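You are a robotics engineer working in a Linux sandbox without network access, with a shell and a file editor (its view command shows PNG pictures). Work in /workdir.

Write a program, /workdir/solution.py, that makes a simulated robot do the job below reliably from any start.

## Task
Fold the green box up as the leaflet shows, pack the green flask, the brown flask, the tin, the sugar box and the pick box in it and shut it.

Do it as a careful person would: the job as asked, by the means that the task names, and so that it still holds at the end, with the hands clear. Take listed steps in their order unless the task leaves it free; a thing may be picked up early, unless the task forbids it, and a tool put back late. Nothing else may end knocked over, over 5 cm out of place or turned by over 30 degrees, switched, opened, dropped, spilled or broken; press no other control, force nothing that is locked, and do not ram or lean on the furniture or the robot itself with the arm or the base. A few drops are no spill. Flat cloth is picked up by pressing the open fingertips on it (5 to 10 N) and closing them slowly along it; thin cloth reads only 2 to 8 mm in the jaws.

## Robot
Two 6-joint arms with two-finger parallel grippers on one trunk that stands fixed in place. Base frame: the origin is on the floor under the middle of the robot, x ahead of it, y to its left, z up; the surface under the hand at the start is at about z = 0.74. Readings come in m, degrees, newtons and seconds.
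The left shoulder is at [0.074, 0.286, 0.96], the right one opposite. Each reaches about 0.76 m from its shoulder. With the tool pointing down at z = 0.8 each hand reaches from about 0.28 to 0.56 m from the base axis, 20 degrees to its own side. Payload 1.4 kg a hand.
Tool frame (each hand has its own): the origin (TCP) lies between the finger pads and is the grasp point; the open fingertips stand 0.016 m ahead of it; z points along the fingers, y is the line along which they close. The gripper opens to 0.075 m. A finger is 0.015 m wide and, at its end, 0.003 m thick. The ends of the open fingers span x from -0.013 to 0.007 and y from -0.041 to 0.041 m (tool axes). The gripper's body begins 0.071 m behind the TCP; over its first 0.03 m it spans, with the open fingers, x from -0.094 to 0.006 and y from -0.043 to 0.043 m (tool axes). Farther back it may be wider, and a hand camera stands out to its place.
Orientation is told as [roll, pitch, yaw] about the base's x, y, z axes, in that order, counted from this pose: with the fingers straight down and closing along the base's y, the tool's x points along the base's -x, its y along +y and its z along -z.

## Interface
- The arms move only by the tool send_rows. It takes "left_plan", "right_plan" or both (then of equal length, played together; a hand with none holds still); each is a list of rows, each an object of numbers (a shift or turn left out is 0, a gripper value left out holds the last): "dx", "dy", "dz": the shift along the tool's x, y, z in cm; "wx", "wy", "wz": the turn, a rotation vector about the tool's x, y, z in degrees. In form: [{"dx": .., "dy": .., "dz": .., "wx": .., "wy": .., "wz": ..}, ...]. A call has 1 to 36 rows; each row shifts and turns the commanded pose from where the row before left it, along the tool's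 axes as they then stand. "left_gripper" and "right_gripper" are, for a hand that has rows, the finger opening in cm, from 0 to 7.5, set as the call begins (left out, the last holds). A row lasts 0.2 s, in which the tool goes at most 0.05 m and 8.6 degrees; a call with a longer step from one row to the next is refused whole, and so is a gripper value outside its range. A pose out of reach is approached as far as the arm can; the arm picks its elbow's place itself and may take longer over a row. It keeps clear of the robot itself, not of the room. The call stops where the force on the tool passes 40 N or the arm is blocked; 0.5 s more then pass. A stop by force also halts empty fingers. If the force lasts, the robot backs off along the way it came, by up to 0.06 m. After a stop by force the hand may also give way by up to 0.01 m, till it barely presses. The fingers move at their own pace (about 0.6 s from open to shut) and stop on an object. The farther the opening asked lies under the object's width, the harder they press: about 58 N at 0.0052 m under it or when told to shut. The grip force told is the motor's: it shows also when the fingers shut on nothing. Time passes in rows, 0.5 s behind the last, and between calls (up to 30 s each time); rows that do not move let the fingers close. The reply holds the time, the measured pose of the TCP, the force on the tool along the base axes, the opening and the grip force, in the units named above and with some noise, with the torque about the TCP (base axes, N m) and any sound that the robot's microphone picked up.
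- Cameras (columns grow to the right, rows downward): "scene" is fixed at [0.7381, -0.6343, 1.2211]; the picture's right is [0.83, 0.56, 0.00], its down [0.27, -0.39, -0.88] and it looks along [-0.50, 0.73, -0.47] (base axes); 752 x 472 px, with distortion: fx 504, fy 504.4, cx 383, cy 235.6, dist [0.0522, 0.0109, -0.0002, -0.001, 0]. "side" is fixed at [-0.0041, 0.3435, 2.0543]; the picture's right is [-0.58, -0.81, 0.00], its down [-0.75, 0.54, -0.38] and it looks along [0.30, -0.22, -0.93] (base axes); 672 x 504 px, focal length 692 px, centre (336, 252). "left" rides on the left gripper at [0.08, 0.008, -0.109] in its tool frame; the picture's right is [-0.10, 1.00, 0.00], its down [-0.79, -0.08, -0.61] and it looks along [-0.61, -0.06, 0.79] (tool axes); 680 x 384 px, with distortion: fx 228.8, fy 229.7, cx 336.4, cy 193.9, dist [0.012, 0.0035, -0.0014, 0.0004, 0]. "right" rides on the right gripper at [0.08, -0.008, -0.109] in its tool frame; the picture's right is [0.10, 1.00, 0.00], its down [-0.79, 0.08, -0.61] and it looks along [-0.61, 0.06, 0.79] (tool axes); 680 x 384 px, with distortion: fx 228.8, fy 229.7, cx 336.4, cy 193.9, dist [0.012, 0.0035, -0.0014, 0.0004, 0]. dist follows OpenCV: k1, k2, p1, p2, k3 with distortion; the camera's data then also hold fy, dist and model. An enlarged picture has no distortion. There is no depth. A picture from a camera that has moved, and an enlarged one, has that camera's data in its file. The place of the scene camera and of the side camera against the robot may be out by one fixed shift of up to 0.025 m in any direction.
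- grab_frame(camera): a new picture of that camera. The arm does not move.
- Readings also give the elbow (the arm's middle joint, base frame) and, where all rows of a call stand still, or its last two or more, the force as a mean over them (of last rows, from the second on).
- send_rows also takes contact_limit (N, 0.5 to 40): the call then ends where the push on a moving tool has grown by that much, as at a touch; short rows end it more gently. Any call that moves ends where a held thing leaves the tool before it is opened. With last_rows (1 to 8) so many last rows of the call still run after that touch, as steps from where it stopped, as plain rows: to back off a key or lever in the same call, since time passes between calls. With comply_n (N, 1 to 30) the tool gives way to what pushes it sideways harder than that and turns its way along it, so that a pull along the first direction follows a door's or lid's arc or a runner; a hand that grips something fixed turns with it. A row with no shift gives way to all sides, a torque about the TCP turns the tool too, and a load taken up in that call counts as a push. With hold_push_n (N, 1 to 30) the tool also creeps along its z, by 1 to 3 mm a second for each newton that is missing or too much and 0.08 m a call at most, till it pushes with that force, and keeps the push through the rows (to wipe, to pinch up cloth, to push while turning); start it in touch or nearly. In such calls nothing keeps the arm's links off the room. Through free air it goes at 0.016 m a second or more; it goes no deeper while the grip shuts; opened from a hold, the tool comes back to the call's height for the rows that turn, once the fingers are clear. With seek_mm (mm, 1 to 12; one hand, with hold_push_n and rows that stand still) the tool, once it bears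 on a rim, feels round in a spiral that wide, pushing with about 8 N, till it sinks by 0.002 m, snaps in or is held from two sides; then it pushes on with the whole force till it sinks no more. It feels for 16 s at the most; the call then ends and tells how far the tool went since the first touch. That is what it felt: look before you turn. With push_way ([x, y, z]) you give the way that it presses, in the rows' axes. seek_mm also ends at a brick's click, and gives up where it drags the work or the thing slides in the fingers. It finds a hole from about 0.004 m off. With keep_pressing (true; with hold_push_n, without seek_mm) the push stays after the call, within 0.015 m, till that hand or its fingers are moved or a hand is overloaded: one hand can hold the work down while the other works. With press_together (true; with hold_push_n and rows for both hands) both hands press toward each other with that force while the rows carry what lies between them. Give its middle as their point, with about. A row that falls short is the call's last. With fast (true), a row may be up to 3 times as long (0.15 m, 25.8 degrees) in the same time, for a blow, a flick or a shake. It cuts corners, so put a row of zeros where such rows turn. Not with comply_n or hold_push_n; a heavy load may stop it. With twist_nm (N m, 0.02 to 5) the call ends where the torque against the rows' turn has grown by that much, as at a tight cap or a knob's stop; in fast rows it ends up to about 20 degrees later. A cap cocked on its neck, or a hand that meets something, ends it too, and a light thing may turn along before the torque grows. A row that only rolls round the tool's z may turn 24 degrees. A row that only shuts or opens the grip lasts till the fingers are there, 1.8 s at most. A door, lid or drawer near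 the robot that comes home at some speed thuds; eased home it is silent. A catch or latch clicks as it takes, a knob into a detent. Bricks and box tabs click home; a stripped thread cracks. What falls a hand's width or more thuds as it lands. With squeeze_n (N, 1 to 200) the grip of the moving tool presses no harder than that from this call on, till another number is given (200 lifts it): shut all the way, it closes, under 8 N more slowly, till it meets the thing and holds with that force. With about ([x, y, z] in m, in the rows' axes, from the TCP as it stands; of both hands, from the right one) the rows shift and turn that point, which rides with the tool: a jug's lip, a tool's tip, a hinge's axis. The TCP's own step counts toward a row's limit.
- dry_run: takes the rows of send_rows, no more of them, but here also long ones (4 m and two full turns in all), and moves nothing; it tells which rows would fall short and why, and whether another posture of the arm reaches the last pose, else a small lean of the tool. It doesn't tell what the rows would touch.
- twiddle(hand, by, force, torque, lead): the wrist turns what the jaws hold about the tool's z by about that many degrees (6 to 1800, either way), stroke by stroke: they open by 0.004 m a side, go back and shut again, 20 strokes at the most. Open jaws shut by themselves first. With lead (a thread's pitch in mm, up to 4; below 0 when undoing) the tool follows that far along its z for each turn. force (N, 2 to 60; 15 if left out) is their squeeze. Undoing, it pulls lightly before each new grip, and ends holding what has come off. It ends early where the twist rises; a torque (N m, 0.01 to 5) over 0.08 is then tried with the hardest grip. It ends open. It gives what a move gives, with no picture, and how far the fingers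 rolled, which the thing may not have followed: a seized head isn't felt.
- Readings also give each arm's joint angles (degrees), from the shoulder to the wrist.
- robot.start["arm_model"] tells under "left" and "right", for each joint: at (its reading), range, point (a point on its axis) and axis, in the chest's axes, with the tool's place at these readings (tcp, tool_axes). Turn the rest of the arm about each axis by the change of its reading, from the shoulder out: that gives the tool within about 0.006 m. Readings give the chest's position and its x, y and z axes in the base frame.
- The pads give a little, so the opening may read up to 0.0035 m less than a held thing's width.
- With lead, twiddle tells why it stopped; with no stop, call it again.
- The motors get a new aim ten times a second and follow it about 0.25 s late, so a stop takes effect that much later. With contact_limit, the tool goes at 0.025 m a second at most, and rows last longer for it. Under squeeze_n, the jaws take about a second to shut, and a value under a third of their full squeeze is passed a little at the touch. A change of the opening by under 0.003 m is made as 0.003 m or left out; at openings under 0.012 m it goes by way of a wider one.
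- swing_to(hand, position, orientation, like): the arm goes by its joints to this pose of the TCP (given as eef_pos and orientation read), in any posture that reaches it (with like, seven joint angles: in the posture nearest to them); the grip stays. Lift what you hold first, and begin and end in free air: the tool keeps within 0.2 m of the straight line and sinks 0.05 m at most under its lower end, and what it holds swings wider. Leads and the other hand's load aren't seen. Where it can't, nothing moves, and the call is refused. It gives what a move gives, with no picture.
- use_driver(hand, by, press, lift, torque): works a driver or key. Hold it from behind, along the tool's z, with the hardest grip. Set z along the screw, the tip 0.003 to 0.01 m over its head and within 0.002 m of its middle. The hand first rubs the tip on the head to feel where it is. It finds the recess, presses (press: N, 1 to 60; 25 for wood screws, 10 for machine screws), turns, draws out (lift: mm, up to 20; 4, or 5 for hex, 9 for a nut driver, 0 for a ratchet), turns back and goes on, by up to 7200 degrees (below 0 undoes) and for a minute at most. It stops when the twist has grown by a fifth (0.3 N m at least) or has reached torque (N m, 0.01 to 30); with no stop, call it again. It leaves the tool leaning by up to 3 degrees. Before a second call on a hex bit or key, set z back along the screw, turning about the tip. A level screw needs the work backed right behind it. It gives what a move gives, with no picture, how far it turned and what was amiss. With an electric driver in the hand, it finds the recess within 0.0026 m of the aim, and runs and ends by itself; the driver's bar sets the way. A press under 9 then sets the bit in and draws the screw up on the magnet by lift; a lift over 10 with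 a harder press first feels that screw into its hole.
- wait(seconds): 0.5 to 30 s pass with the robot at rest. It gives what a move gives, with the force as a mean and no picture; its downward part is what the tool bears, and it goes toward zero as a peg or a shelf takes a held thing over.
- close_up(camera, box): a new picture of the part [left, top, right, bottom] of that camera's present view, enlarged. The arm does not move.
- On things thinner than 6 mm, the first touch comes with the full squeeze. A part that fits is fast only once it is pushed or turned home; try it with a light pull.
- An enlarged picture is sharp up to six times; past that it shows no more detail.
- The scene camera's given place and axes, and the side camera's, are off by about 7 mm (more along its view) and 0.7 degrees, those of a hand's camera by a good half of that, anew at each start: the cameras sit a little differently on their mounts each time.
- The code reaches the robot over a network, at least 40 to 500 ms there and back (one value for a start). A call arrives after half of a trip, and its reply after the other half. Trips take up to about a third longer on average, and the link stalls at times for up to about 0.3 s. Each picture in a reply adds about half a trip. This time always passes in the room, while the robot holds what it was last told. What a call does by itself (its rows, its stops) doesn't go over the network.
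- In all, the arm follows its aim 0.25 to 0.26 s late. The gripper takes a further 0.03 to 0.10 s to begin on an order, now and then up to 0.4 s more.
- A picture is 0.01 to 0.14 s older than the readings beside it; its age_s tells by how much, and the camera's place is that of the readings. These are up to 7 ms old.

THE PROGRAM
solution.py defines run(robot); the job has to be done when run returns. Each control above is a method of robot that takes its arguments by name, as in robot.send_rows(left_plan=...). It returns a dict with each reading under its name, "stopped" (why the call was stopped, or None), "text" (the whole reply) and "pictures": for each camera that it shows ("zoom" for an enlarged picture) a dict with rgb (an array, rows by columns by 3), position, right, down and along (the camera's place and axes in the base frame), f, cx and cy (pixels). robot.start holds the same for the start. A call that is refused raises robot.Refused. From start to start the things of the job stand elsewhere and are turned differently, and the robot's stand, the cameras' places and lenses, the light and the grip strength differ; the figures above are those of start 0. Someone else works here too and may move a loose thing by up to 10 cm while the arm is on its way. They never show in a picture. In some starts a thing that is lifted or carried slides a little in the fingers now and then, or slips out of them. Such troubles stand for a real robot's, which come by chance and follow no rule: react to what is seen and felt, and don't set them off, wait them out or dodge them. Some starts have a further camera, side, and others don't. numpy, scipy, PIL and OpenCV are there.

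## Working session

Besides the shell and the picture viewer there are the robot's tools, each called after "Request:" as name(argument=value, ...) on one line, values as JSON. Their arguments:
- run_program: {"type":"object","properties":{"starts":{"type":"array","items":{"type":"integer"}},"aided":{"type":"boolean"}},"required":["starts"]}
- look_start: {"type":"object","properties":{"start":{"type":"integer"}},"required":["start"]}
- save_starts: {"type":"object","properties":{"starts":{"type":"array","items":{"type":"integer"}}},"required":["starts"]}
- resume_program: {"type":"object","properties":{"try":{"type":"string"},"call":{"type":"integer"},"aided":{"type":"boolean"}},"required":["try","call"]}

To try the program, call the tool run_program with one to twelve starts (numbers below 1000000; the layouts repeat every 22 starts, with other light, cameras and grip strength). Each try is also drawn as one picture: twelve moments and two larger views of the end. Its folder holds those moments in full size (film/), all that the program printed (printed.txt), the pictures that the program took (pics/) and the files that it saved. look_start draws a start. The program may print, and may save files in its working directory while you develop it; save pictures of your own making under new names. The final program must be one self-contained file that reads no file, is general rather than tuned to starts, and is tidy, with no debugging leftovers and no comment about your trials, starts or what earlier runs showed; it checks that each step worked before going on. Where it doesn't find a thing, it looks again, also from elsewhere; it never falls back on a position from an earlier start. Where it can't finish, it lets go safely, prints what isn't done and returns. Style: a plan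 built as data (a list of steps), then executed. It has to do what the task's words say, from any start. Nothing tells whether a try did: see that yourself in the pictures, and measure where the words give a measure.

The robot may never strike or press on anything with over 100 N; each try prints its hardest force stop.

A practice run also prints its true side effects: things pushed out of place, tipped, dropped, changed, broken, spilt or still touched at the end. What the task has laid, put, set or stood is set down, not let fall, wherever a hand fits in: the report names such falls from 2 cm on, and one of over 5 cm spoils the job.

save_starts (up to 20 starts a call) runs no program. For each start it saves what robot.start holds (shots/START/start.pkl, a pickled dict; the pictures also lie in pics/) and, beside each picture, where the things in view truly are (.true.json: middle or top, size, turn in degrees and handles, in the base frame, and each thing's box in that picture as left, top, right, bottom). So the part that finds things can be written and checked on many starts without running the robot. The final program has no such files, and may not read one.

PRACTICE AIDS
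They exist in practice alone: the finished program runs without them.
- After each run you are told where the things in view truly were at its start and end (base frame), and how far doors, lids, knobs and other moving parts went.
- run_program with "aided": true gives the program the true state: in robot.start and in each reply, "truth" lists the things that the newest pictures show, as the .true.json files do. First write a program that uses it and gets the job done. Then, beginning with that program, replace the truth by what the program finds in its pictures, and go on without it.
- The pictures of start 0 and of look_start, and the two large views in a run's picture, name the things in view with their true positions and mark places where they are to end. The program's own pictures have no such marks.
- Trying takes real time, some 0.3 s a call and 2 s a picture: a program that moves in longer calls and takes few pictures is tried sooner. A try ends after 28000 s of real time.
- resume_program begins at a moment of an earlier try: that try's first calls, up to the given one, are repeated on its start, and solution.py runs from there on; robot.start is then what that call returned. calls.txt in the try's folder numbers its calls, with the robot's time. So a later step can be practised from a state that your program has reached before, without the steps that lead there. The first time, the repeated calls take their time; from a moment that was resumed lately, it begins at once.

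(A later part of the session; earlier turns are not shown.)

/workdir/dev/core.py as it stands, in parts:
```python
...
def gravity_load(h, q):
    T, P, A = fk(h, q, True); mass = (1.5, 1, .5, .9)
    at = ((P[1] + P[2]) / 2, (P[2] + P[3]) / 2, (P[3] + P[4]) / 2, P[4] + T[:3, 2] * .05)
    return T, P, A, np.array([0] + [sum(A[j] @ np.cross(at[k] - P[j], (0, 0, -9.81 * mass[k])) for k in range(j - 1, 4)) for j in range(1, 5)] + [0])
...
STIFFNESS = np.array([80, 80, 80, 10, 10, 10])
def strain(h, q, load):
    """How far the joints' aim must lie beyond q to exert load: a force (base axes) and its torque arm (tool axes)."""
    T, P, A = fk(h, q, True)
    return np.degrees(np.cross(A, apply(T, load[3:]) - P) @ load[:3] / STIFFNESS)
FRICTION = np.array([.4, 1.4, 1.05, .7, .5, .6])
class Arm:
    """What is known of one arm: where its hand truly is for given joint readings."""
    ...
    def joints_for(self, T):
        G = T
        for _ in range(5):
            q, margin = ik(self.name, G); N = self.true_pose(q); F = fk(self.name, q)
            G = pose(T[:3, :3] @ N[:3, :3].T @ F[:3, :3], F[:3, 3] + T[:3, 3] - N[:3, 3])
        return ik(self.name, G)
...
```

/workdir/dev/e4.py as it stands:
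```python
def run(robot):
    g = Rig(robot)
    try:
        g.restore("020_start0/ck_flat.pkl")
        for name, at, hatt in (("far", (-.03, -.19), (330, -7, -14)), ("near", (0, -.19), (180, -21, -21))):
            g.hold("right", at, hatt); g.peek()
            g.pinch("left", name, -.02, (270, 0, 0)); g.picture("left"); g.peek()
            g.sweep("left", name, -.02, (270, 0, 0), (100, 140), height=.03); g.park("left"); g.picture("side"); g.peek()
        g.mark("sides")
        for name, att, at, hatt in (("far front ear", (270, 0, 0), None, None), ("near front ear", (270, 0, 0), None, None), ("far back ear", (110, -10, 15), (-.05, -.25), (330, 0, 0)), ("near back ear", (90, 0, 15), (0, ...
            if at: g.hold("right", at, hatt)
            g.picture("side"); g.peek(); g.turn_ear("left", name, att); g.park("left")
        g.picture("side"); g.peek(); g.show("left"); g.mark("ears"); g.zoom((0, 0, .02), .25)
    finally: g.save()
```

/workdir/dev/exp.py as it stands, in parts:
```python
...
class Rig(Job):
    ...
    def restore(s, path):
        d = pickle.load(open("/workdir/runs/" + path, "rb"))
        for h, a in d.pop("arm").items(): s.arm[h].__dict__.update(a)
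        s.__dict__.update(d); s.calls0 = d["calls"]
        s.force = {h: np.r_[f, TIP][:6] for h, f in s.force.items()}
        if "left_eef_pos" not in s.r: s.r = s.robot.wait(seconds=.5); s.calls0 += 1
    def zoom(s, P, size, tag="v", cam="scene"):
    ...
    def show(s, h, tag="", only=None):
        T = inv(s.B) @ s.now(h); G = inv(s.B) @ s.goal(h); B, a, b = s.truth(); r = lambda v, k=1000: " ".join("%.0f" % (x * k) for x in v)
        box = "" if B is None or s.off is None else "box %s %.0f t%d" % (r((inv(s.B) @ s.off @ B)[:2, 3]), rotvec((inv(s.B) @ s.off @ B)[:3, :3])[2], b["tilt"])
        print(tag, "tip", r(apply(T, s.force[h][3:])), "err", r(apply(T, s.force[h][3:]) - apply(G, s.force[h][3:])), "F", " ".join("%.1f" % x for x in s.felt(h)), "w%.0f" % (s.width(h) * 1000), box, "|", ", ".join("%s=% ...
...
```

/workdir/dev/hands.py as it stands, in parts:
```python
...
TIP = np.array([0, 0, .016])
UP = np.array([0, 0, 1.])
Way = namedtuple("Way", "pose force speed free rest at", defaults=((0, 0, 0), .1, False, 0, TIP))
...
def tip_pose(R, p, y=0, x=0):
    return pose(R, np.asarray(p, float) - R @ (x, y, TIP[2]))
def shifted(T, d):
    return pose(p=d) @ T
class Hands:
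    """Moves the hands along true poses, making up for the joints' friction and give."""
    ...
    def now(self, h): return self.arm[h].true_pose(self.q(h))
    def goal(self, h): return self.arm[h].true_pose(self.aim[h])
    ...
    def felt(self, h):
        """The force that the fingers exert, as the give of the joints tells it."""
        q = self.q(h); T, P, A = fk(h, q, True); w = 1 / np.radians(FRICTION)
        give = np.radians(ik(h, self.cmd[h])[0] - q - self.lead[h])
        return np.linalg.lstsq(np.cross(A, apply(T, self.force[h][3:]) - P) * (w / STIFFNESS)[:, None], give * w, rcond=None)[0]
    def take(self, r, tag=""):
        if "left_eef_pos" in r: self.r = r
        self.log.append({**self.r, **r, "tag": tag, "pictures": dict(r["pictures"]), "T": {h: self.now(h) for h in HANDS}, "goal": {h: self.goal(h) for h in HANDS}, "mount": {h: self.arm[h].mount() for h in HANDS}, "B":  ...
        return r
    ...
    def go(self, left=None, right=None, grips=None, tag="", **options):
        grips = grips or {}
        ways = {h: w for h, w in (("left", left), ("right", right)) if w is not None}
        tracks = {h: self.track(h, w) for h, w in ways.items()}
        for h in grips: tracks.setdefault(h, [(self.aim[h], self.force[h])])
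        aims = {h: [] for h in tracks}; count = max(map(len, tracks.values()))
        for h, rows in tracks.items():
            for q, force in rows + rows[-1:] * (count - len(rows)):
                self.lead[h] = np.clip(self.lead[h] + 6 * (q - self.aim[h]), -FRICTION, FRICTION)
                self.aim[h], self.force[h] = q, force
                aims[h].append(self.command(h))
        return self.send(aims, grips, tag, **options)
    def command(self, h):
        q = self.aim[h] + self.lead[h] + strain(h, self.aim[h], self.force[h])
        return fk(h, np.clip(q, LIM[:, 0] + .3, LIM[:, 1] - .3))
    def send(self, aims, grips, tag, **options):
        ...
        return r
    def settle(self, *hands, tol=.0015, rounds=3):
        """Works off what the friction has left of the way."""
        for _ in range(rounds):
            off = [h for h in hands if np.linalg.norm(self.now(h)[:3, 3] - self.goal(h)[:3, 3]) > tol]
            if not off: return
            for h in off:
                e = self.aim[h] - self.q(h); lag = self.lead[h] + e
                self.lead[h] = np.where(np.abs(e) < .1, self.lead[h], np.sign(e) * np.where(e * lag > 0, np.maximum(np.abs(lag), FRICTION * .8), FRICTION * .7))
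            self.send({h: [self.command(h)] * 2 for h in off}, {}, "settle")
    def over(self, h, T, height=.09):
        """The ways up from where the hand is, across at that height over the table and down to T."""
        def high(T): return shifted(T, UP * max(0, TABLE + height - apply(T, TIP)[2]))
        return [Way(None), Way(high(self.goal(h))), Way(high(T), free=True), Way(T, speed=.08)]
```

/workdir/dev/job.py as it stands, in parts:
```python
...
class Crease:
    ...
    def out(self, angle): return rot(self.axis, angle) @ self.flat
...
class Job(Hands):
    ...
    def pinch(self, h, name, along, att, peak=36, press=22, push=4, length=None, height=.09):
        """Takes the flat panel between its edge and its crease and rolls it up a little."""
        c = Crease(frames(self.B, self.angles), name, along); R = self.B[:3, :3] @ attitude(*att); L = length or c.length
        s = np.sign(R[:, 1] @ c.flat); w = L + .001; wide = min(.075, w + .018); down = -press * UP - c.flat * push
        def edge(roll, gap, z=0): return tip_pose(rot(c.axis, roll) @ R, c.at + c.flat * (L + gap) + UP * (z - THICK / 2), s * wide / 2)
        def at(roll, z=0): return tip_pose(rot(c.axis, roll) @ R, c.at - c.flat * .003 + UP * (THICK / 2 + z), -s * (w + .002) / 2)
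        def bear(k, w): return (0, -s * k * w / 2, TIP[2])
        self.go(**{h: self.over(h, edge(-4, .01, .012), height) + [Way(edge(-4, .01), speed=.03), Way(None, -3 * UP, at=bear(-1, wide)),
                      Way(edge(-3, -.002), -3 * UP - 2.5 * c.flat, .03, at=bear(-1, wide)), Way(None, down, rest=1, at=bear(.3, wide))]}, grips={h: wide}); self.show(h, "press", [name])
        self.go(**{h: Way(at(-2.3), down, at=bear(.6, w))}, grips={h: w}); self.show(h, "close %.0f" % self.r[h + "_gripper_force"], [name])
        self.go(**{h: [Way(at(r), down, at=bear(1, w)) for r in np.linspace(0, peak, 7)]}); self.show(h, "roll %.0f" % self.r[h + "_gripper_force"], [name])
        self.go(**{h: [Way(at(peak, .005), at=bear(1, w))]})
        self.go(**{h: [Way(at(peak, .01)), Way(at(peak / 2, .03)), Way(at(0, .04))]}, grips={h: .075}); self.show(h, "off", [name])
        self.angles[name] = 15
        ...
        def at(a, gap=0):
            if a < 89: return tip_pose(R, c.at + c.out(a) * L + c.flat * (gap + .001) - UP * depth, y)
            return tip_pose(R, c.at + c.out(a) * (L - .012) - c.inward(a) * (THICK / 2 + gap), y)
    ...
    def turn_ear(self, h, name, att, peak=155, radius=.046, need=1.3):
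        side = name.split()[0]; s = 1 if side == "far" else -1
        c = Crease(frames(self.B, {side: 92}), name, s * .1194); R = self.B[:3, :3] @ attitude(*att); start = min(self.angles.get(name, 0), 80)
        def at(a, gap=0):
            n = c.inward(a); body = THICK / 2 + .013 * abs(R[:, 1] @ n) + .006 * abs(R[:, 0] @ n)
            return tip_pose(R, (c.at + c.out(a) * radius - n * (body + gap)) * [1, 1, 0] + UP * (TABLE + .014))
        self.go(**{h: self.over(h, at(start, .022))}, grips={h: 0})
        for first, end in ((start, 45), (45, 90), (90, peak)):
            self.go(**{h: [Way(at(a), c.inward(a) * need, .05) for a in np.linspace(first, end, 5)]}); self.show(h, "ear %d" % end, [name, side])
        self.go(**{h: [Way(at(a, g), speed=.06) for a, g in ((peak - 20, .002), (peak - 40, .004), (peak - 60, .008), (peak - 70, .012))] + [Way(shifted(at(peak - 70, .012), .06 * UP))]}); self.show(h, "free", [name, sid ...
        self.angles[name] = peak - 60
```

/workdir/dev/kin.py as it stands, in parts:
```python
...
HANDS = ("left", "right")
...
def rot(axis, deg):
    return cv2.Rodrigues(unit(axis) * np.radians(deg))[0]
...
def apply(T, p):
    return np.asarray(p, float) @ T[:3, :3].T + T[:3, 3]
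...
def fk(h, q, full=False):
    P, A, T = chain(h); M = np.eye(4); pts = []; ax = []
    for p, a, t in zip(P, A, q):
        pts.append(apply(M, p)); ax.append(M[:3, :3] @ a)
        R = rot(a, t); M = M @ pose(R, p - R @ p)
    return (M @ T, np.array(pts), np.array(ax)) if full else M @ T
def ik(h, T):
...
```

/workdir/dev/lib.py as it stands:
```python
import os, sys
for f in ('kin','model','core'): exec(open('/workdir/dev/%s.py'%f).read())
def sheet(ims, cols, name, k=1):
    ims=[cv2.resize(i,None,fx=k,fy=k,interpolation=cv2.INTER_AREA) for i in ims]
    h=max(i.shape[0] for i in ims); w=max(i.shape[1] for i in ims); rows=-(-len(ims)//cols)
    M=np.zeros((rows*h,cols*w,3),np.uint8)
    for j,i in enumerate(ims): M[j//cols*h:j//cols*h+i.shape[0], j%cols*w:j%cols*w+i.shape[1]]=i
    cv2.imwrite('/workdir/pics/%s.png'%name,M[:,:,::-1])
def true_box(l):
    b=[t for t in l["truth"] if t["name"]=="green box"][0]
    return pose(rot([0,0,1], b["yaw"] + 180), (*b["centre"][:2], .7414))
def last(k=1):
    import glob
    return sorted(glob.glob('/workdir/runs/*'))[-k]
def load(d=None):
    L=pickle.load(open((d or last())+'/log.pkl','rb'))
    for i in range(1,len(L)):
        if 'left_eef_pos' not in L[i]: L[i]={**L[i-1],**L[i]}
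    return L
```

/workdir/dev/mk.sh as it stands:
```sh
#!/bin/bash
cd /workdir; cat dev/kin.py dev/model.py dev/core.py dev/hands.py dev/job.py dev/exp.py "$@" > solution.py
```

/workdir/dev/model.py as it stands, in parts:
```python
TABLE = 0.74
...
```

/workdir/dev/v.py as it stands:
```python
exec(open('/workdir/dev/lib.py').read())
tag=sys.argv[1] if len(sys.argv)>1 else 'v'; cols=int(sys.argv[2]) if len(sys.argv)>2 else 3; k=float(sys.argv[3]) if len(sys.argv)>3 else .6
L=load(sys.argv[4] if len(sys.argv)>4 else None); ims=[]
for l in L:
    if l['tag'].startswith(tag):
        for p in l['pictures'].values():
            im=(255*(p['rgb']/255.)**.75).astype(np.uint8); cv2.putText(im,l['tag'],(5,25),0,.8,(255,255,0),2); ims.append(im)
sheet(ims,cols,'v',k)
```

Request:
run_program(starts=[0,12,19], aided=true)

```text
start 0: the program ran to its end; ended at 46 s after 30 calls; force stops 0; side effects: none; picture: runs/023_start0/film.png
truly, at the start (base frame, m): green box middle [0.371, 0.251, 0.741], turned -179.0 degrees; green flask middle [0.387, -0.256, 0.758], turned -86.0 degrees; green box inside top [0.371, 0.249, 0.743], turned -179.0 degrees; brown flask middle [0.311, -0.262, 0.758], turned -86.0 degrees; tin middle [0.519, -0.201, 0.757], turned -86.0 degrees; sugar box middle [0.526, -0.291, 0.758], turned -86.0 degrees; pick box middle [0.456, -0.251, 0.757], turned -86.0 degrees; green box right lid wing middle [0.251, 0.035, 0.741], turned to 0.0 degrees (shut 90.0, open 0.0); green box lid middle [0.373, 0.04, 0.741], turned to 0.0 degrees (shut 90.0, open 0.0); green box right back ear middle [0.239, 0.142, 0.741], turned to 0.0 degrees (shut 90.0, open 0.0); green box back wall middle [0.372, 0.143, 0.741], turned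 to -0.0 degrees (shut 90.0, open 0.0); green box lid flap middle [0.374, -0.059, 0.741], turned to 0.0 degrees (shut 90.0, open 0.0); kit goods board middle [0.418, -0.254, 0.744], turned -86.0 degrees; green box right side middle [0.238, 0.25, 0.741], turned to 0.0 degrees (shut 90.0, open 0.0); green box left lid wing middle [0.496, 0.038, 0.741], turned to 0.0 degrees (shut 90.0, open 0.0); green box left back ear middle [0.505, 0.145, 0.741], turned to 0.0 degrees (shut 90.0, open 0.0)
truly, at the end (base frame, m): green box middle [0.371, 0.251, 0.741], turned -179.0 degrees; green flask middle [0.387, -0.256, 0.758], turned -86.0 degrees; green box inside top [0.371, 0.249, 0.743], turned -179.0 degrees; brown flask middle [0.311, -0.262, 0.758], turned -86.0 degrees; tin middle [0.519, -0.201, 0.757], turned -86.0 degrees; sugar box middle [0.526, -0.291, 0.758], turned -86.0 degrees; pick box middle [0.456, -0.251, 0.757], turned -86.0 degrees; green box left front ear middle [0.503, 0.36, 0.741], turned to -0.0 degrees (shut 90.0, open 0.0); green box inner wall middle [0.369, 0.419, 0.741], turned to -0.0 degrees (shut 90.0, open 0.0); green box wall top middle [0.369, 0.389, 0.741], turned to -0.0 degrees (shut 90.0, open 0.0); green box left side middle [0.504, 0.253, 0.741], turned to 0.0 degrees (shut 90.0, open 0.0); green box front wall middle [0.37, 0.359, 0.741], turned to -0.0 degrees (shut 90.0, open 0.0); box leaflet middle [0.683, 0.213, 0.873], turned -92.0 degrees; kit goods board middle [0.418, -0.254, 0.744], turned -86.0 degrees; green box left back ear middle [0.505, 0.145, 0.741], turned to 0.0 degrees (shut 90.0, open 0.0); striped towel middle [0.819, -0.325, 0.762], its own corners [[0.752, -0.337, 0.741], [0.798, -0.421, 0.741], [0.876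, -0.279, 0.752], [0.754, -0.189, 0.741]], 19% lying open
truly, parts that move: green box right lid wing turns from 90 (shut) to 0 (open) degrees: 0 at the start, 0 to 0 on the way, 0 at the end; green box lid turns from 90 (shut) to 0 (open) degrees: 0 at the start, 0 to 0 on the way, 0 at the end; green box right back ear turns from 90 (shut) to 0 (open) degrees: 0 at the start, 0 to 0 on the way, 0 at the end; green box back wall turns from 90 (shut) to 0 (open) degrees: -0 at the start, -0 to -0 on the way, -0 at the end; green box lid flap turns from 90 (shut) to 0 (open) degrees: 0 at the start, 0 to 0 on the way, 0 at the end; green box right side turns from 90 (shut) to 0 (open) degrees: 0 at the start, 0 to 0 on the way, 0 at the end; green box left lid wing turns from 90 (shut) to 0 (open) degrees: 0 at the start, 0 to 0 on the way, 0 at the end; green box left back ear turns from 90 (shut) to 0 (open) degrees: 0 at the start, 0 to 0 on the way, 0 at the end
the left hand does not reach so far [-18.  28.  78.  42.  80. -15.]
the left hand does not reach so far [-17.  28.  78.  42.  80. -15.]
the left hand does not reach so far [-18.  28.  78.  42.  80. -15.]
the left hand does not reach so far [-17.  28.  78.  42.  80. -15.]
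the left hand does not reach so far [-18.  28.  78.  42.  80. -15.]

start 12: the program ran to its end; ended at 47 s after 30 calls; force stops 0; side effects: none; picture: runs/023_start12/film.png
truly, at the start (base frame, m): green box middle [0.481, 0.203, 0.741], turned -170.0 degrees; green flask middle [0.427, -0.251, 0.758], turned -88.0 degrees; green box inside top [0.481, 0.202, 0.743], turned -170.0 degrees; brown flask middle [0.351, -0.254, 0.758], turned -88.0 degrees; tin middle [0.562, -0.203, 0.757], turned -88.0 degrees; sugar box middle [0.565, -0.293, 0.758], turned -88.0 degrees; pick box middle [0.496, -0.25, 0.757], turned -88.0 degrees; green box right back ear middle [0.369, 0.074, 0.741], turned to 0.0 degrees (shut 90.0, open 0.0); green box right side middle [0.35, 0.18, 0.741], turned to 0.0 degrees (shut 90.0, open 0.0); green box right lid wing middle [0.398, -0.029, 0.741], turned to 0.0 degrees (shut 90.0, open 0.0); green box right front ear middle [0.331, 0.286, 0.741], turned to -0.0 degrees (shut 90.0, open 0.0); green box back wall middle [0.5, 0.097, 0.741], turned to -0.0 degrees (shut 90.0, open 0.0); green box lid middle [0.518, -0.005, 0.741], turned to 0.0 degrees (shut 90.0, open 0.0); green box front wall middle [0.462, 0.31, 0.741], turned to -0.0 degrees (shut 90.0, open 0.0); green box wall top middle [0.457, 0.339, 0.741], turned to -0.0 degrees (shut 90.0, open 0.0); green box inner wall middle [0.452, 0.368, 0.741], turned to -0.0 degrees (shut 90.0, open 0.0)
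truly, at the end (base frame, m): green box middle [0.481, 0.203, 0.741], turned -170.0 degrees; green flask middle [0.427, -0.251, 0.758], turned -88.0 degrees; green box inside top [0.481, 0.202, 0.743], turned -170.0 degrees; brown flask middle [0.351, -0.254, 0.758], turned -88.0 degrees; tin middle [0.562, -0.203, 0.757], turned -88.0 degrees; sugar box middle [0.565, -0.293, 0.758], turned -88.0 degrees; pick box middle [0.496, -0.25, 0.757], turned -88.0 degrees; green box inner wall middle [0.452, 0.368, 0.741], turned to -0.0 degrees (shut 90.0, open 0.0); green box left front ear middle [0.593, 0.332, 0.741], turned to -0.0 degrees (shut 90.0, open 0.0); green box wall top middle [0.457, 0.339, 0.741], turned to -0.0 degrees (shut 90.0, open 0.0); green box front wall middle [0.462, 0.31, 0.741], turned to -0.0 degrees (shut 90.0, open 0.0); kit goods board middle [0.458, -0.251, 0.744], turned -88.0 degrees; green box left side middle [0.612, 0.227, 0.741], turned to 0.0 degrees (shut 90.0, open 0.0); green box right front ear middle [0.331, 0.286, 0.741], turned to -0.0 degrees (shut 90.0, open 0.0); green box right side middle [0.35, 0.18, 0.741], turned to 0.0 degrees (shut 90.0, open 0.0); green box lid flap middle [0.535, -0.102, 0.741], turned to 0.0 degrees (shut 90.0, open 0.0)
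truly, parts that move: green box right back ear turns from 90 (shut) to 0 (open) degrees: 0 at the start, 0 to 0 on the way, 0 at the end; green box right side turns from 90 (shut) to 0 (open) degrees: 0 at the start, 0 to 0 on the way, 0 at the end; green box right lid wing turns from 90 (shut) to 0 (open) degrees: 0 at the start, 0 to 0 on the way, 0 at the end; green box right front ear turns from 90 (shut) to 0 (open) degrees: -0 at the start, -0 to -0 on the way, -0 at the end; green box back wall turns from 90 (shut) to 0 (open) degrees: -0 at the start, -0 to -0 on the way, -0 at the end; green box lid turns from 90 (shut) to 0 (open) degrees: 0 at the start, 0 to 0 on the way, 0 at the end; green box front wall turns from 90 (shut) to 0 (open) degrees: -0 at the start, -0 to -0 on the way, -0 at the end; green box wall top turns from 90 (shut) to 0 (open) degrees: -0 at the start, -0 to -0 on the way, -0 at the end
the left hand does not reach so far [-18.  28.  78.  42.  80. -15.]
the left hand does not reach so far [-17.  28.  78.  42.  80. -15.]
the left hand does not reach so far [-18.  28.  78.  42.  80. -15.]
the left hand does not reach so far [-17.  28.  78.  42.  80. -15.]
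the left hand does not reach so far [-18.  28.  78.  42.  80. -15.]

start 19: the program ran to its end; ended at 49 s after 30 calls; force stops 0; side effects: none; picture: runs/023_start19/film.png
truly, at the start (base frame, m): green box middle [0.464, 0.143, 0.741], turned 178.0 degrees; green flask middle [0.367, -0.294, 0.758], turned -89.0 degrees; green box inside top [0.464, 0.141, 0.743], turned 178.0 degrees; brown flask middle [0.291, -0.296, 0.758], turned -89.0 degrees; tin middle [0.502, -0.246, 0.757], turned -89.0 degrees; sugar box middle [0.505, -0.336, 0.758], turned -89.0 degrees; pick box middle [0.436, -0.293, 0.757], turned -89.0 degrees; green box right back ear middle [0.328, 0.039, 0.741], turned to 0.0 degrees (shut 90.0, open 0.0); kit goods board middle [0.398, -0.294, 0.744], turned -89.0 degrees; green box right lid wing middle [0.336, -0.068, 0.741], turned to 0.0 degrees (shut 90.0, open 0.0); green box right side middle [0.331, 0.147, 0.741], turned to 0.0 degrees (shut 90.0, open 0.0); green box back wall middle [0.461, 0.035, 0.741], turned to -0.0 degrees (shut 90.0, open 0.0); green box lid middle [0.458, -0.068, 0.741], turned to 0.0 degrees (shut 90.0, open 0.0); green box lid flap middle [0.456, -0.167, 0.741], turned to 0.0 degrees (shut 90.0, open 0.0); green box right front ear middle [0.334, 0.254, 0.741], turned to -0.0 degrees (shut 90.0, open 0.0); green box front wall middle [0.467, 0.251, 0.741], turned to -0.0 degrees (shut 90.0, open 0.0)
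truly, at the end (base frame, m): green box middle [0.464, 0.143, 0.741], turned 178.0 degrees; green flask middle [0.367, -0.294, 0.758], turned -89.0 degrees; green box inside top [0.464, 0.141, 0.743], turned 178.0 degrees; brown flask middle [0.291, -0.296, 0.758], turned -89.0 degrees; tin middle [0.502, -0.246, 0.757], turned -89.0 degrees; sugar box middle [0.505, -0.336, 0.758], turned -89.0 degrees; pick box middle [0.436, -0.293, 0.757], turned -89.0 degrees; green box inner wall middle [0.468, 0.311, 0.741], turned to -0.0 degrees (shut 90.0, open 0.0); kit goods board middle [0.398, -0.294, 0.744], turned -89.0 degrees; green box wall top middle [0.468, 0.281, 0.741], turned to -0.0 degrees (shut 90.0, open 0.0); green box front wall middle [0.467, 0.251, 0.741], turned to -0.0 degrees (shut 90.0, open 0.0); green box left front ear middle [0.6, 0.247, 0.741], turned to -0.0 degrees (shut 90.0, open 0.0); green box lid flap middle [0.456, -0.167, 0.741], turned to 0.0 degrees (shut 90.0, open 0.0); green box right front ear middle [0.334, 0.254, 0.741], turned to -0.0 degrees (shut 90.0, open 0.0); green box left side middle [0.597, 0.14, 0.741], turned to 0.0 degrees (shut 90.0, open 0.0); striped towel middle [0.869, -0.425, 0.762], its own corners [[0.802, -0.437, 0.741], [0.848, -0.521, 0.741], [0.926, -0.379, 0.752], [0.803, -0.289, 0.741]], 19% lying open
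truly, parts that move: green box right back ear turns from 90 (shut) to 0 (open) degrees: 0 at the start, 0 to 0 on the way, 0 at the end; green box right lid wing turns from 90 (shut) to 0 (open) degrees: 0 at the start, 0 to 0 on the way, 0 at the end; green box right side turns from 90 (shut) to 0 (open) degrees: 0 at the start, 0 to 0 on the way, 0 at the end; green box back wall turns from 90 (shut) to 0 (open) degrees: -0 at the start, -0 to -0 on the way, -0 at the end; green box lid turns from 90 (shut) to 0 (open) degrees: 0 at the start, 0 to 0 on the way, 0 at the end; green box lid flap turns from 90 (shut) to 0 (open) degrees: 0 at the start, 0 to 0 on the way, 0 at the end; green box right front ear turns from 90 (shut) to 0 (open) degrees: -0 at the start, -0 to -0 on the way, -0 at the end; green box front wall turns from 90 (shut) to 0 (open) degrees: -0 at the start, -0 to -0 on the way, -0 at the end
the left hand does not reach so far [-18.  28.  78.  42.  80. -15.]
the left hand does not reach so far [-17.  28.  78.  42.  80. -15.]
the left hand does not reach so far [-18.  28.  78.  42.  80. -15.]
the left hand does not reach so far [-17.  28.  78.  42.  80. -15.]
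the left hand does not reach so far [-18.  28.  78.  42.  80. -15.]
```

```bash
cd /workdir && cat > /tmp/a.py <<'E'
exec(open('/workdir/dev/lib.py').read())
np.set_printoptions(precision=2)
for st in (0,12,19):
    D=pickle.load(open('runs/023_start%d/fr.pkl'%st,'rb'))
    for h in HANDS:
        for x in (.26,.33,.5,.4):
            d={k:(e,t) for hh,xx,s,k,q,e,t in D if hh==h and xx==x}
            if len(d)<4: continue
            if st==0 or x in(.26,.5): print(st,h[0],x,'fr',(d[1][0]-d[2][0])/2*[1,1,-1,1,1,1],'rested',((d[3][0]-d[4][0])/2*[1,1,-1,1,1,1])[1:4],'bias',(d[3][0]+d[4][0])/2,'tau',d[1][1][1:4])
E
python3 /tmp/a.py
```

```text
0 l 0.26 fr [0.67 1.09 1.06 1.23 1.24 1.17] rested [0.95 0.79 0.81] bias [-0.02 -0.27 -0.11  0.08  0.01 -0.03] tau [ 5.42  3.8  -0.04]
0 l 0.33 fr [0.42 1.36 1.15 1.42 1.19 1.11] rested [1.36 1.06 0.87] bias [-0.09  0.04 -0.56  0.33 -0.09 -0.1 ] tau [ 7.25  4.01 -0.03]
0 l 0.5 fr [0.18 2.51 2.14 1.51 1.11 0.93] rested [1.37 0.35 1.49] bias [ 0.06  0.16 -1.04  1.63  0.03  0.  ] tau [11.81  4.67  0.04]
0 r 0.26 fr [0.65 0.87 1.05 1.17 1.22 1.19] rested [1.03 0.85 0.72] bias [-0.15 -0.11 -0.28  0.29 -0.05 -0.06] tau [ 5.4   3.79 -0.05]
0 r 0.33 fr [0.38 1.36 1.04 1.31 1.19 1.08] rested [1.15 0.8  0.74] bias [-0.03 -0.17 -0.2   0.09 -0.01 -0.03] tau [ 7.23  4.02 -0.03]
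0 r 0.5 fr [0.2  1.88 0.82 0.58 1.23 0.95] rested [2.11 1.27 0.85] bias [ 0.01 -1.32  1.12 -0.44  0.12  0.11] tau [11.84  4.62  0.01]
12 l 0.26 fr [0.4  0.84 1.12 1.22 1.2  1.04] rested [0.79 0.91 0.87] bias [-0.02  0.04 -0.2  -0.   -0.03  0.02] tau [ 5.4   3.78 -0.05]
12 l 0.5 fr [0.32 1.47 0.08 0.71 1.45 1.37] rested [2.35 1.74 1.13] bias [ 0.03  0.89 -2.78  1.23  0.    0.08] tau [11.88  4.63  0.02]
12 r 0.26 fr [0.46 1.03 0.82 0.98 1.15 0.91] rested [0.97 0.77 0.56] bias [-0.12 -0.1  -0.27  0.31 -0.14 -0.13] tau [ 5.43  3.82 -0.04]
12 r 0.5 fr [0.26 2.45 1.47 1.5  1.13 1.05] rested [2.   0.93 1.34] bias [-0.03 -1.23  1.76  3.29  0.03  0.13] tau [11.88  4.72  0.1 ]
19 l 0.26 fr [0.27 0.92 1.05 0.93 1.02 0.91] rested [0.84 1.04 0.69] bias [ 0.15 -0.36 -0.21  0.14 -0.16  0.33] tau [ 5.4   3.78 -0.05]
19 l 0.5 fr [0.08 1.56 0.16 0.54 1.26 1.23] rested [1.52 0.18 0.2 ] bias [-0.05 -0.3  -0.57  0.09  0.08 -0.05] tau [11.88  4.61  0.01]
19 r 0.26 fr [0.36 0.79 0.76 1.12 1.01 0.81] rested [1.05 0.97 0.77] bias [-0.02 -0.19 -0.12  0.13 -0.21 -0.03] tau [ 5.47  3.79 -0.04]
19 r 0.5 fr [0.28 2.17 1.13 1.61 1.24 1.15] rested [1.92 1.19 1.36] bias [-0.14 -0.15 -0.32  6.43  0.03 -0.14] tau [11.98  4.78  0.18]
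```

```bash
cd /workdir
python3 - <<'E'
s=open('dev/core.py').read()
s=s.replace('''FRICTION = np.array([.4, 1.4, 1.05, .7, .5, .6])
''','''def friction(h, q, load):
    """By how many degrees each joint trails its aim, and by how many it sags."""
    weight = gravity_load(h, q)[3]; net = weight - np.radians(strain(h, q, load)) * STIFFNESS
    return np.array([.35, .15, .15, .7, .65, .6]) + np.abs(net) * [.15, .15, .19, 1, 1, 0], weight * [0, .03, .06, 0, 0, 0]
LATER = np.array([0, 0, 0, .09, .09, .09])
''')
open('dev/core.py','w').write(s)
s=open('dev/hands.py').read()
s=s.replace('''q = self.q(h); T, P, A = fk(h, q, True); w = 1 / np.radians(FRICTION)
        give = np.radians(ik(h, self.cmd[h])[0] - q - self.lead[h])''','''q = self.q(h); T, P, A = fk(h, q, True); trail, sag = friction(h, q, self.force[h]); w = 1 / np.radians(trail)
        give = np.radians(ik(h, self.cmd[h])[0] - q - self.lead[h] * trail + sag)''')
s=s.replace('''            for q, force in rows + rows[-1:] * (count - len(rows)):
                self.lead[h] = np.clip(self.lead[h] + 6 * (q - self.aim[h]), -FRICTION, FRICTION)
                self.aim[h], self.force[h] = q, force
                aims[h].append(self.command(h))''','''            rows = rows + rows[-1:] * (count - len(rows))
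            for (q, force), (after, _) in zip(rows, rows[1:] + rows[-1:]):
                self.lead[h] = np.clip(self.lead[h] + 6 * (q - self.aim[h]), -1, 1)
                self.aim[h], self.force[h] = q, force
                aims[h].append(self.command(h, (after - q) / .2))''')
s=s.replace('''    def command(self, h):
        q = self.aim[h] + self.lead[h] + strain(h, self.aim[h], self.force[h])''','''    def command(self, h, rate=0):
        trail, sag = friction(h, self.aim[h], self.force[h])
        q = self.aim[h] + self.lead[h] * trail - sag + strain(h, self.aim[h], self.force[h]) + LATER * rate''')
i=s.index('    def settle'); j=s.index('    def over')
s=s[:i]+'''    def settle(self, h, tol=.0025, rounds=2):
        """Works off what the friction has left of the way."""
        for _ in range(rounds):
            if np.linalg.norm(self.now(h)[:3, 3] - self.goal(h)[:3, 3]) < tol: return
            e = self.aim[h] - self.q(h); lead = self.lead[h] + e / friction(h, self.aim[h], self.force[h])[0]
            self.lead[h] = np.where(np.abs(e) < .1, self.lead[h], np.where(e * self.lead[h] > 0, lead, np.sign(e) * .75))
            self.send({h: [self.command(h)] * 2}, {}, "settle")
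'''+s[j:]
s=s.replace('''"goal": {h: self.goal(h) for h in HANDS},''','''"goal": {h: self.goal(h) for h in HANDS}, "aim": dict(self.aim), "lead": dict(self.lead), "cmd": dict(self.cmd), "force": dict(self.force),''')
open('dev/hands.py','w').write(s)
s=open('dev/exp.py').read()
s=s.replace('''for h, f in s.force.items()}\n''','''for h, f in s.force.items()}; s.lead = {h: np.clip(f, -1, 1) for h, f in s.lead.items()}\n''')
open('dev/exp.py','w').write(s)
s=open('dev/job.py').read()
old=s[s.index('        self.go(**{h: self.over(h, edge(-4'):s.index('        self.go(**{h: Way(at(-2.3), down')]
new='''        self.go(**{h: self.over(h, edge(-4, .01, .012), height) + [Way(None)]}, grips={h: wide}); self.show(h, "hover", [name])
        self.go(**{h: [Way(edge(-4, .01), speed=.025), Way(None, -2 * UP, at=bear(-1, wide)), Way(edge(-3, -.002), -2 * UP - 3 * c.flat, .03, rest=1, at=bear(-1, wide))]}); self.show(h, "slid", [name])
        self.go(**{h: [Way(None, down, rest=1, at=bear(.3, wide))]}); self.show(h, "press", [name])
'''
s=s.replace(old,new)
open('dev/job.py','w').write(s)
E
sed -i 's/for name, at, hatt in (("far", (-.03, -.19), (330, -7, -14)), ("near", (0, -.19), (180, -21, -21))):/for name, at, hatt in (("near", (0, -.19), (180, -21, -21)), ("far", (-.03, -.19), (330, -7, -14))):/' dev/e4.py
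dev/mk.sh dev/e4.py && python3 dev/mock.py runs/020_start0 5
```

```text
mock calls 57 rows 651 cpu 2 | last: ['ck ears 97']
```

Request:
resume_program(try="020_start0", call=31, aided=true)

```text
start 0: the program crashed; ended at 148 s after 35 calls; force stops 0; side effects: kit box lid is still touched; picture: runs/024_start0/film.png
truly, at the start (base frame, m): green box middle [0.371, 0.251, 0.741], turned -179.0 degrees; green flask middle [0.387, -0.256, 0.758], turned -86.0 degrees; green box inside top [0.371, 0.249, 0.743], turned -179.0 degrees; brown flask middle [0.311, -0.262, 0.758], turned -86.0 degrees; tin middle [0.519, -0.201, 0.757], turned -86.0 degrees; sugar box middle [0.526, -0.291, 0.758], turned -86.0 degrees; pick box middle [0.456, -0.251, 0.757], turned -86.0 degrees; green box right lid wing middle [0.251, 0.035, 0.741], turned to 0.0 degrees (shut 90.0, open 0.0); green box lid middle [0.373, 0.04, 0.741], turned to 0.0 degrees (shut 90.0, open 0.0); green box right back ear middle [0.239, 0.142, 0.741], turned to 0.0 degrees (shut 90.0, open 0.0); green box back wall middle [0.372, 0.143, 0.741], turned to -0.0 degrees (shut 90.0, open 0.0); green box lid flap middle [0.374, -0.059, 0.741], turned to 0.0 degrees (shut 90.0, open 0.0); kit goods board middle [0.418, -0.254, 0.744], turned -86.0 degrees; green box right side middle [0.238, 0.25, 0.741], turned to 0.0 degrees (shut 90.0, open 0.0); green box left lid wing middle [0.496, 0.038, 0.741], turned to 0.0 degrees (shut 90.0, open 0.0); green box left back ear middle [0.505, 0.145, 0.741], turned to 0.0 degrees (shut 90.0, open 0.0)
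truly, at the end (base frame, m): green box middle [0.403, 0.363, 0.742], turned -178.0 degrees; green flask middle [0.387, -0.256, 0.758], turned -86.0 degrees; green box inside top [0.403, 0.361, 0.743], turned -178.0 degrees; brown flask middle [0.311, -0.262, 0.758], turned -86.0 degrees; tin middle [0.519, -0.201, 0.757], turned -86.0 degrees; sugar box middle [0.526, -0.291, 0.758], turned -86.0 degrees; pick box middle [0.456, -0.251, 0.757], turned -86.0 degrees; green box lid middle [0.409, 0.151, 0.741], turned to 0.0 degrees (shut 90.0, open 0.0); green box back wall middle [0.406, 0.254, 0.741], turned to -0.0 degrees (shut 90.0, open 0.0); green box right lid wing middle [0.286, 0.145, 0.742], turned to 0.1 degrees (shut 90.0, open 0.0); green box lid flap middle [0.411, 0.053, 0.742], turned to 0.0 degrees (shut 90.0, open 0.0); green box right back ear middle [0.289, 0.252, 0.766], turned to -1.4 degrees (shut 90.0, open 0.0); green box left lid wing middle [0.531, 0.151, 0.742], turned to 0.1 degrees (shut 90.0, open 0.0); green box right front ear middle [0.283, 0.467, 0.766], turned to -1.4 degrees (shut 90.0, open 0.0); green box left back ear middle [0.524, 0.258, 0.765], turned to 0.4 degrees (shut 90.0, open 0.0); green box right side middle [0.287, 0.359, 0.766], turned to 68.9 degrees (shut 90.0, open 0.0)
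truly, parts that move: green box right lid wing turns from 90 (shut) to 0 (open) degrees: 0 at the start, 0 to 0.1 on the way, 0.1 at the end; green box lid turns from 90 (shut) to 0 (open) degrees: 0 at the start, 0 to 0 on the way, 0 at the end; green box right back ear turns from 90 (shut) to 0 (open) degrees: 0 at the start, -1.4 to 0 on the way, -1.4 at the end; green box back wall turns from 90 (shut) to 0 (open) degrees: -0 at the start, -0 to -0 on the way, -0 at the end; green box lid flap turns from 90 (shut) to 0 (open) degrees: 0 at the start, 0 to 0 on the way, 0 at the end; green box right side turns from 90 (shut) to 0 (open) degrees: 0 at the start, 0 to 135.6 on the way, 68.9 at the end; green box left lid wing turns from 90 (shut) to 0 (open) degrees: 0 at the start, 0 to 0.1 on the way, 0.1 at the end; green box left back ear turns from 90 (shut) to 0 (open) degrees: 0 at the start, 0 to 0.4 on the way, 0.4 at the end
-0.2 -0.6 w72 box 0 0 0 t0 | near=0
slid tip -156 -17 -0 err 1 3 1 F 3.1 -0.8 -4.9 w72 box 0 0 0 t0 | near=-0
press tip -111 -16 1 err -0 4 -0 F 4.1 -0.6 -22.6 w72 box 0 0 0 t0 | near=-0
close 15 tip -111 -13 1 err 4 7 0 F 3.8 -0.5 -22.1 w57 box 3 -0 0 t0 | near=0
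roll 0 tip -98 -14 1 err 6 6 -1 F 3.9 -0.9 -23.5 w53 box 3 -0 0 t0 | near=13
off tip -138 -21 41 err -6 -1 -0 F 1.0 -0.0 -0.3 w75 box 3 -0 0 t0 | near=13
sweep 100 tip -104 -21 43 err -4 -1 3 F 3.8 -0.3 -3.9 w75 box 3 -0 -1 t0 | near=89
sweep 140 tip -75 -21 29 err 1 -1 2 F 2.7 -0.0 -5.2 w75 box 3 -0 -1 t0 | near=136
free tip -82 -21 82 err 3 -1 1 F -0.6 0.4 0.1 w75 box 3 -0 -1 t0 | near=69
hover tip 132 -21 14 err -2 -1 1 F 0.1 0.2 1.3 w72 box 0 0 0 t0 | far=0
slid tip 156 -18 -1 err -1 2 0 F -2.9 -0.2 -0.8 w72 box 0 0 0 t0 | far=0
press tip 107 -17 -5 err -4 3 -6 F -4.0 -0.3 -20.9 w72 box 0 0 0 t0 | far=-0
close 11 tip 108 -17 -4 err -7 3 -5 F -3.9 -0.5 -21.0 w56 box -2 1 0 t0 | far=0
roll 0 tip 93 -18 -5 err -11 2 -7 F -2.6 -0.7 -22.8 w54 box -2 1 0 t0 | far=41
off tip 141 -18 43 err 9 2 1 F -1.7 -0.1 0.2 w75 box -2 1 0 t0 | far=16
sweep 100 tip 103 -20 41 err 3 0 1 F -4.0 -0.0 0.0 w75 box 0 0 1 t0 | far=91
sweep 140 tip 82 -19 32 err 6 1 5 F -2.9 -0.1 -3.6 w75 box 0 0 1 t0 | far=125
free tip 89 -20 84 err 4 -0 2 F -0.4 -0.0 -1.1 w75 box 0 0 1 t0 | far=64
ck sides 65
Traceback (most recent call last):
  File "solution.py", line 540, in run
    g.picture("side"); g.peek(); g.turn_ear("left", name, att); g.park("left")
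                                 ~~~~~~~~~~^^^^^^^^^^^^^^^^^^^
  File "solution.py", line 495, in turn_ear
    self.go(**{h: self.over(h, at(start, .022))}, grips={h: 0})
    ~~~~~~~^^^^^^^^^^^^^^^^^^^^^^^^^^^^^^^^^^^^^^^^^^^^^^^^^^^^
  File "solution.py", line 365, in go
    tracks = {h: self.track(h, w) for h, w in ways.items()}
                 ~~~~~~~~~~^^^^^^
  File "solution.py", line 358, in track
    if min(m for _, m in part) < -3: raise Trouble("the %s hand does not reach so far %s" % (h, np.round(min(part, key=lambda p: p[1])[0])))
                                     ^^^^^^^^^^^^^^^^^^^^^^^^^^^^^^^^^^^^^^^^^^^^^^^^^^^^^^^^^^^^^^^^^^^^^^^^^^^^^^^^^^^^^^^^^^^^^^^^^^^^^^^
<run_path>.Trouble: the left hand does not reach so far [-32.  17.  95.  67.  89. -12.]
```

```bash
cd /workdir && python3 - <<'E'
s=open('dev/hands.py').read()
i=s.index('    def over')
s=s[:i]+'''    def eased(self, h, T):
        """T, leaning about the fingertips toward the shoulder as far as the arm needs."""
        tip = apply(T, TIP); axis = np.cross(tip - self.arm[h].foot[:3, 3], UP)
        for lean in range(0, 60, 2):
            E = tip_pose(rot(axis, lean) @ T[:3, :3], tip); q = self.arm[h].joints_for(E)[0]
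            if q[2] > 38: break
        return E
    def over(self, h, T, height=.09):
        """The ways up from where the hand is, across at that height over the table and down to T."""
        def high(T): return self.eased(h, shifted(T, UP * max(0, TABLE + height - apply(T, TIP)[2])))
        return [Way(None), Way(high(self.goal(h))), Way(high(T), free=True), Way(T, speed=.08)]
'''
open('dev/hands.py','w').write(s)
s=open('dev/job.py').read()
s=s.replace('''return tip_pose(R, (c.at + c.out(a) * radius - n * (body + gap)) * [1, 1, 0] + UP * (TABLE + .014))''','''return self.eased(h, tip_pose(R, (c.at + c.out(a) * radius - n * (body + gap)) * [1, 1, 0] + UP * (TABLE + .014)))''')
s=s.replace('''Way(shifted(at(peak - 70, .012), .06 * UP))''','''Way(self.eased(h, shifted(at(peak - 70, .012), .06 * UP)))''')
open('dev/job.py','w').write(s)
s=open('dev/e4.py').read()
s=s.replace('020_start0/ck_flat.pkl','024_start0/ck_sides.pkl')
s=s[:s.index('        for name, at, hatt')]+s[s.index('        for name, att, at, hatt'):]
open('dev/e4.py','w').write(s)
E
dev/mk.sh dev/e4.py && python3 dev/mock.py runs/024_start0 34
```

```text
mock calls 27 rows 377 cpu 2 | last: ['ck ears 97']
```

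Request:
resume_program(try="024_start0", call=65, aided=true)

```text
start 0: the program ran to its end; ended at 243 s after 33 calls; force stops 0; side effects: kit box lid is still touched; picture: runs/025_start0/film.png
truly, at the start (base frame, m): green box middle [0.371, 0.251, 0.741], turned -179.0 degrees; green flask middle [0.387, -0.256, 0.758], turned -86.0 degrees; green box inside top [0.371, 0.249, 0.743], turned -179.0 degrees; brown flask middle [0.311, -0.262, 0.758], turned -86.0 degrees; tin middle [0.519, -0.201, 0.757], turned -86.0 degrees; sugar box middle [0.526, -0.291, 0.758], turned -86.0 degrees; pick box middle [0.456, -0.251, 0.757], turned -86.0 degrees; green box right lid wing middle [0.251, 0.035, 0.741], turned to 0.0 degrees (shut 90.0, open 0.0); green box lid middle [0.373, 0.04, 0.741], turned to 0.0 degrees (shut 90.0, open 0.0); green box right back ear middle [0.239, 0.142, 0.741], turned to 0.0 degrees (shut 90.0, open 0.0); green box back wall middle [0.372, 0.143, 0.741], turned to -0.0 degrees (shut 90.0, open 0.0); green box lid flap middle [0.374, -0.059, 0.741], turned to 0.0 degrees (shut 90.0, open 0.0); kit goods board middle [0.418, -0.254, 0.744], turned -86.0 degrees; green box right side middle [0.238, 0.25, 0.741], turned to 0.0 degrees (shut 90.0, open 0.0); green box left lid wing middle [0.496, 0.038, 0.741], turned to 0.0 degrees (shut 90.0, open 0.0); green box left back ear middle [0.505, 0.145, 0.741], turned to 0.0 degrees (shut 90.0, open 0.0)
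truly, at the end (base frame, m): green box middle [0.403, 0.362, 0.742], turned -178.0 degrees; green flask middle [0.387, -0.256, 0.758], turned -86.0 degrees; green box inside top [0.403, 0.361, 0.743], turned -178.0 degrees; brown flask middle [0.311, -0.262, 0.758], turned -86.0 degrees; tin middle [0.519, -0.201, 0.757], turned -86.0 degrees; sugar box middle [0.526, -0.291, 0.758], turned -86.0 degrees; pick box middle [0.456, -0.251, 0.757], turned -86.0 degrees; green box lid flap middle [0.411, 0.053, 0.741], turned to 0.0 degrees (shut 90.0, open 0.0); green box lid middle [0.409, 0.151, 0.741], turned to -0.0 degrees (shut 90.0, open 0.0); green box right lid wing middle [0.286, 0.145, 0.742], turned to 0.2 degrees (shut 90.0, open 0.0); green box left lid wing middle [0.531, 0.151, 0.742], turned to 0.1 degrees (shut 90.0, open 0.0); green box back wall middle [0.406, 0.254, 0.741], turned to -0.0 degrees (shut 90.0, open 0.0); green box right front ear middle [0.306, 0.446, 0.778], turned to 74.3 degrees (shut 90.0, open 0.0); green box right back ear middle [0.311, 0.275, 0.778], turned to 76.1 degrees (shut 90.0, open 0.0); green box right side middle [0.284, 0.359, 0.765], turned to 61.3 degrees (shut 90.0, open 0.0); green box left back ear middle [0.504, 0.277, 0.779], turned to 71.0 degrees (shut 90.0, open 0.0)
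truly, parts that move: green box right lid wing turns from 90 (shut) to 0 (open) degrees: 0 at the start, 0 to 0.2 on the way, 0.2 at the end; green box lid turns from 90 (shut) to 0 (open) degrees: 0 at the start, 0 to 0 on the way, -0 at the end; green box right back ear turns from 90 (shut) to 0 (open) degrees: 0 at the start, -1.4 to 149.1 on the way, 76.1 at the end; green box back wall turns from 90 (shut) to 0 (open) degrees: -0 at the start, -0 to 0.8 on the way, -0 at the end; green box lid flap turns from 90 (shut) to 0 (open) degrees: 0 at the start, 0 to 0 on the way, 0 at the end; green box right side turns from 90 (shut) to 0 (open) degrees: 0 at the start, 0 to 135.6 on the way, 61.3 at the end; green box left lid wing turns from 90 (shut) to 0 (open) degrees: 0 at the start, 0 to 0.1 on the way, 0.1 at the end; green box left back ear turns from 90 (shut) to 0 (open) degrees: 0 at the start, -1.6 to 141.1 on the way, 71 at the end
ear 45 tip 82 119 14 err -2 -2 1 F -0.7 -0.6 1.3 w0 box 0 0 0 t0 | far=92, far front ear=44
ear 90 tip 60 85 13 err -0 -0 1 F 0.6 -1.3 -1.5 w0 box 0 0 0 t0 | far=78, far front ear=90
ear 155 tip 78 47 15 err 6 3 3 F 0.7 -1.0 -0.3 w0 box 0 0 0 t0 | far=54, far front ear=140
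free tip 65 106 75 err 3 4 2 F -0.1 -0.5 -1.0 w0 box 0 0 0 t0 | far front ear=71
ear 45 tip -87 120 13 err -3 -1 0 F 1.2 -0.9 0.5 w0 box 0 0 0 t0 | near front ear=39
ear 90 tip -64 85 13 err -4 -0 0 F 0.9 -1.6 -2.1 w0 box 0 0 0 t0 | near=87, near front ear=91
ear 155 tip -79 43 12 err -7 -0 -0 F -0.2 -1.0 -1.6 w0 box 0 0 0 t0 | near=64, near front ear=146
free tip -61 106 73 err 1 3 1 F -0.0 -0.6 -0.2 w0 box 0 0 0 t0 | near front ear=74
ear 45 tip 94 -124 27 err 12 -5 14 F 0.0 1.1 -5.6 w0 box 0 0 0 t1 | far=92, far back ear=35
ear 90 tip 61 -88 15 err 1 2 3 F 0.2 1.1 -1.3 w0 box 0 0 0 t0 | far=84, far back ear=101
ear 155 tip 80 -44 16 err 7 -1 4 F 0.7 0.6 -0.3 w0 box 0 0 0 t0 | far=57, far back ear=141
free tip 69 -105 77 err 6 -0 5 F -0.1 -0.1 -1.6 w0 box 0 0 0 t0 | far=55, far back ear=71
ear 45 tip -86 -120 14 err -2 1 1 F 1.4 0.6 -1.9 w0 box 0 0 0 t0 | near=92, near back ear=48
ear 90 tip -64 -85 14 err -4 1 1 F 0.5 1.2 -1.4 w0 box 0 0 0 t0 | near=91, near back ear=107
ear 155 tip -83 -44 13 err -11 -1 0 F 0.2 0.7 -1.7 w0 box 0 0 0 t0 | near=63, near back ear=149
free tip -60 -104 74 err 2 -1 2 F -0.1 0.2 -1.1 w0 box 0 0 0 t0 | near=61, near back ear=76
 tip -93 106 180 err 2 5 1 F 0.1 -0.5 -0.3 w0 box 0 0 0 t0 | far back ear=71, near=61, near back ear=76, near front ear=74
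ck ears 97
```

```bash
cd /workdir && python3 dev/v.py v 1 1
```

```text
(no output)
```

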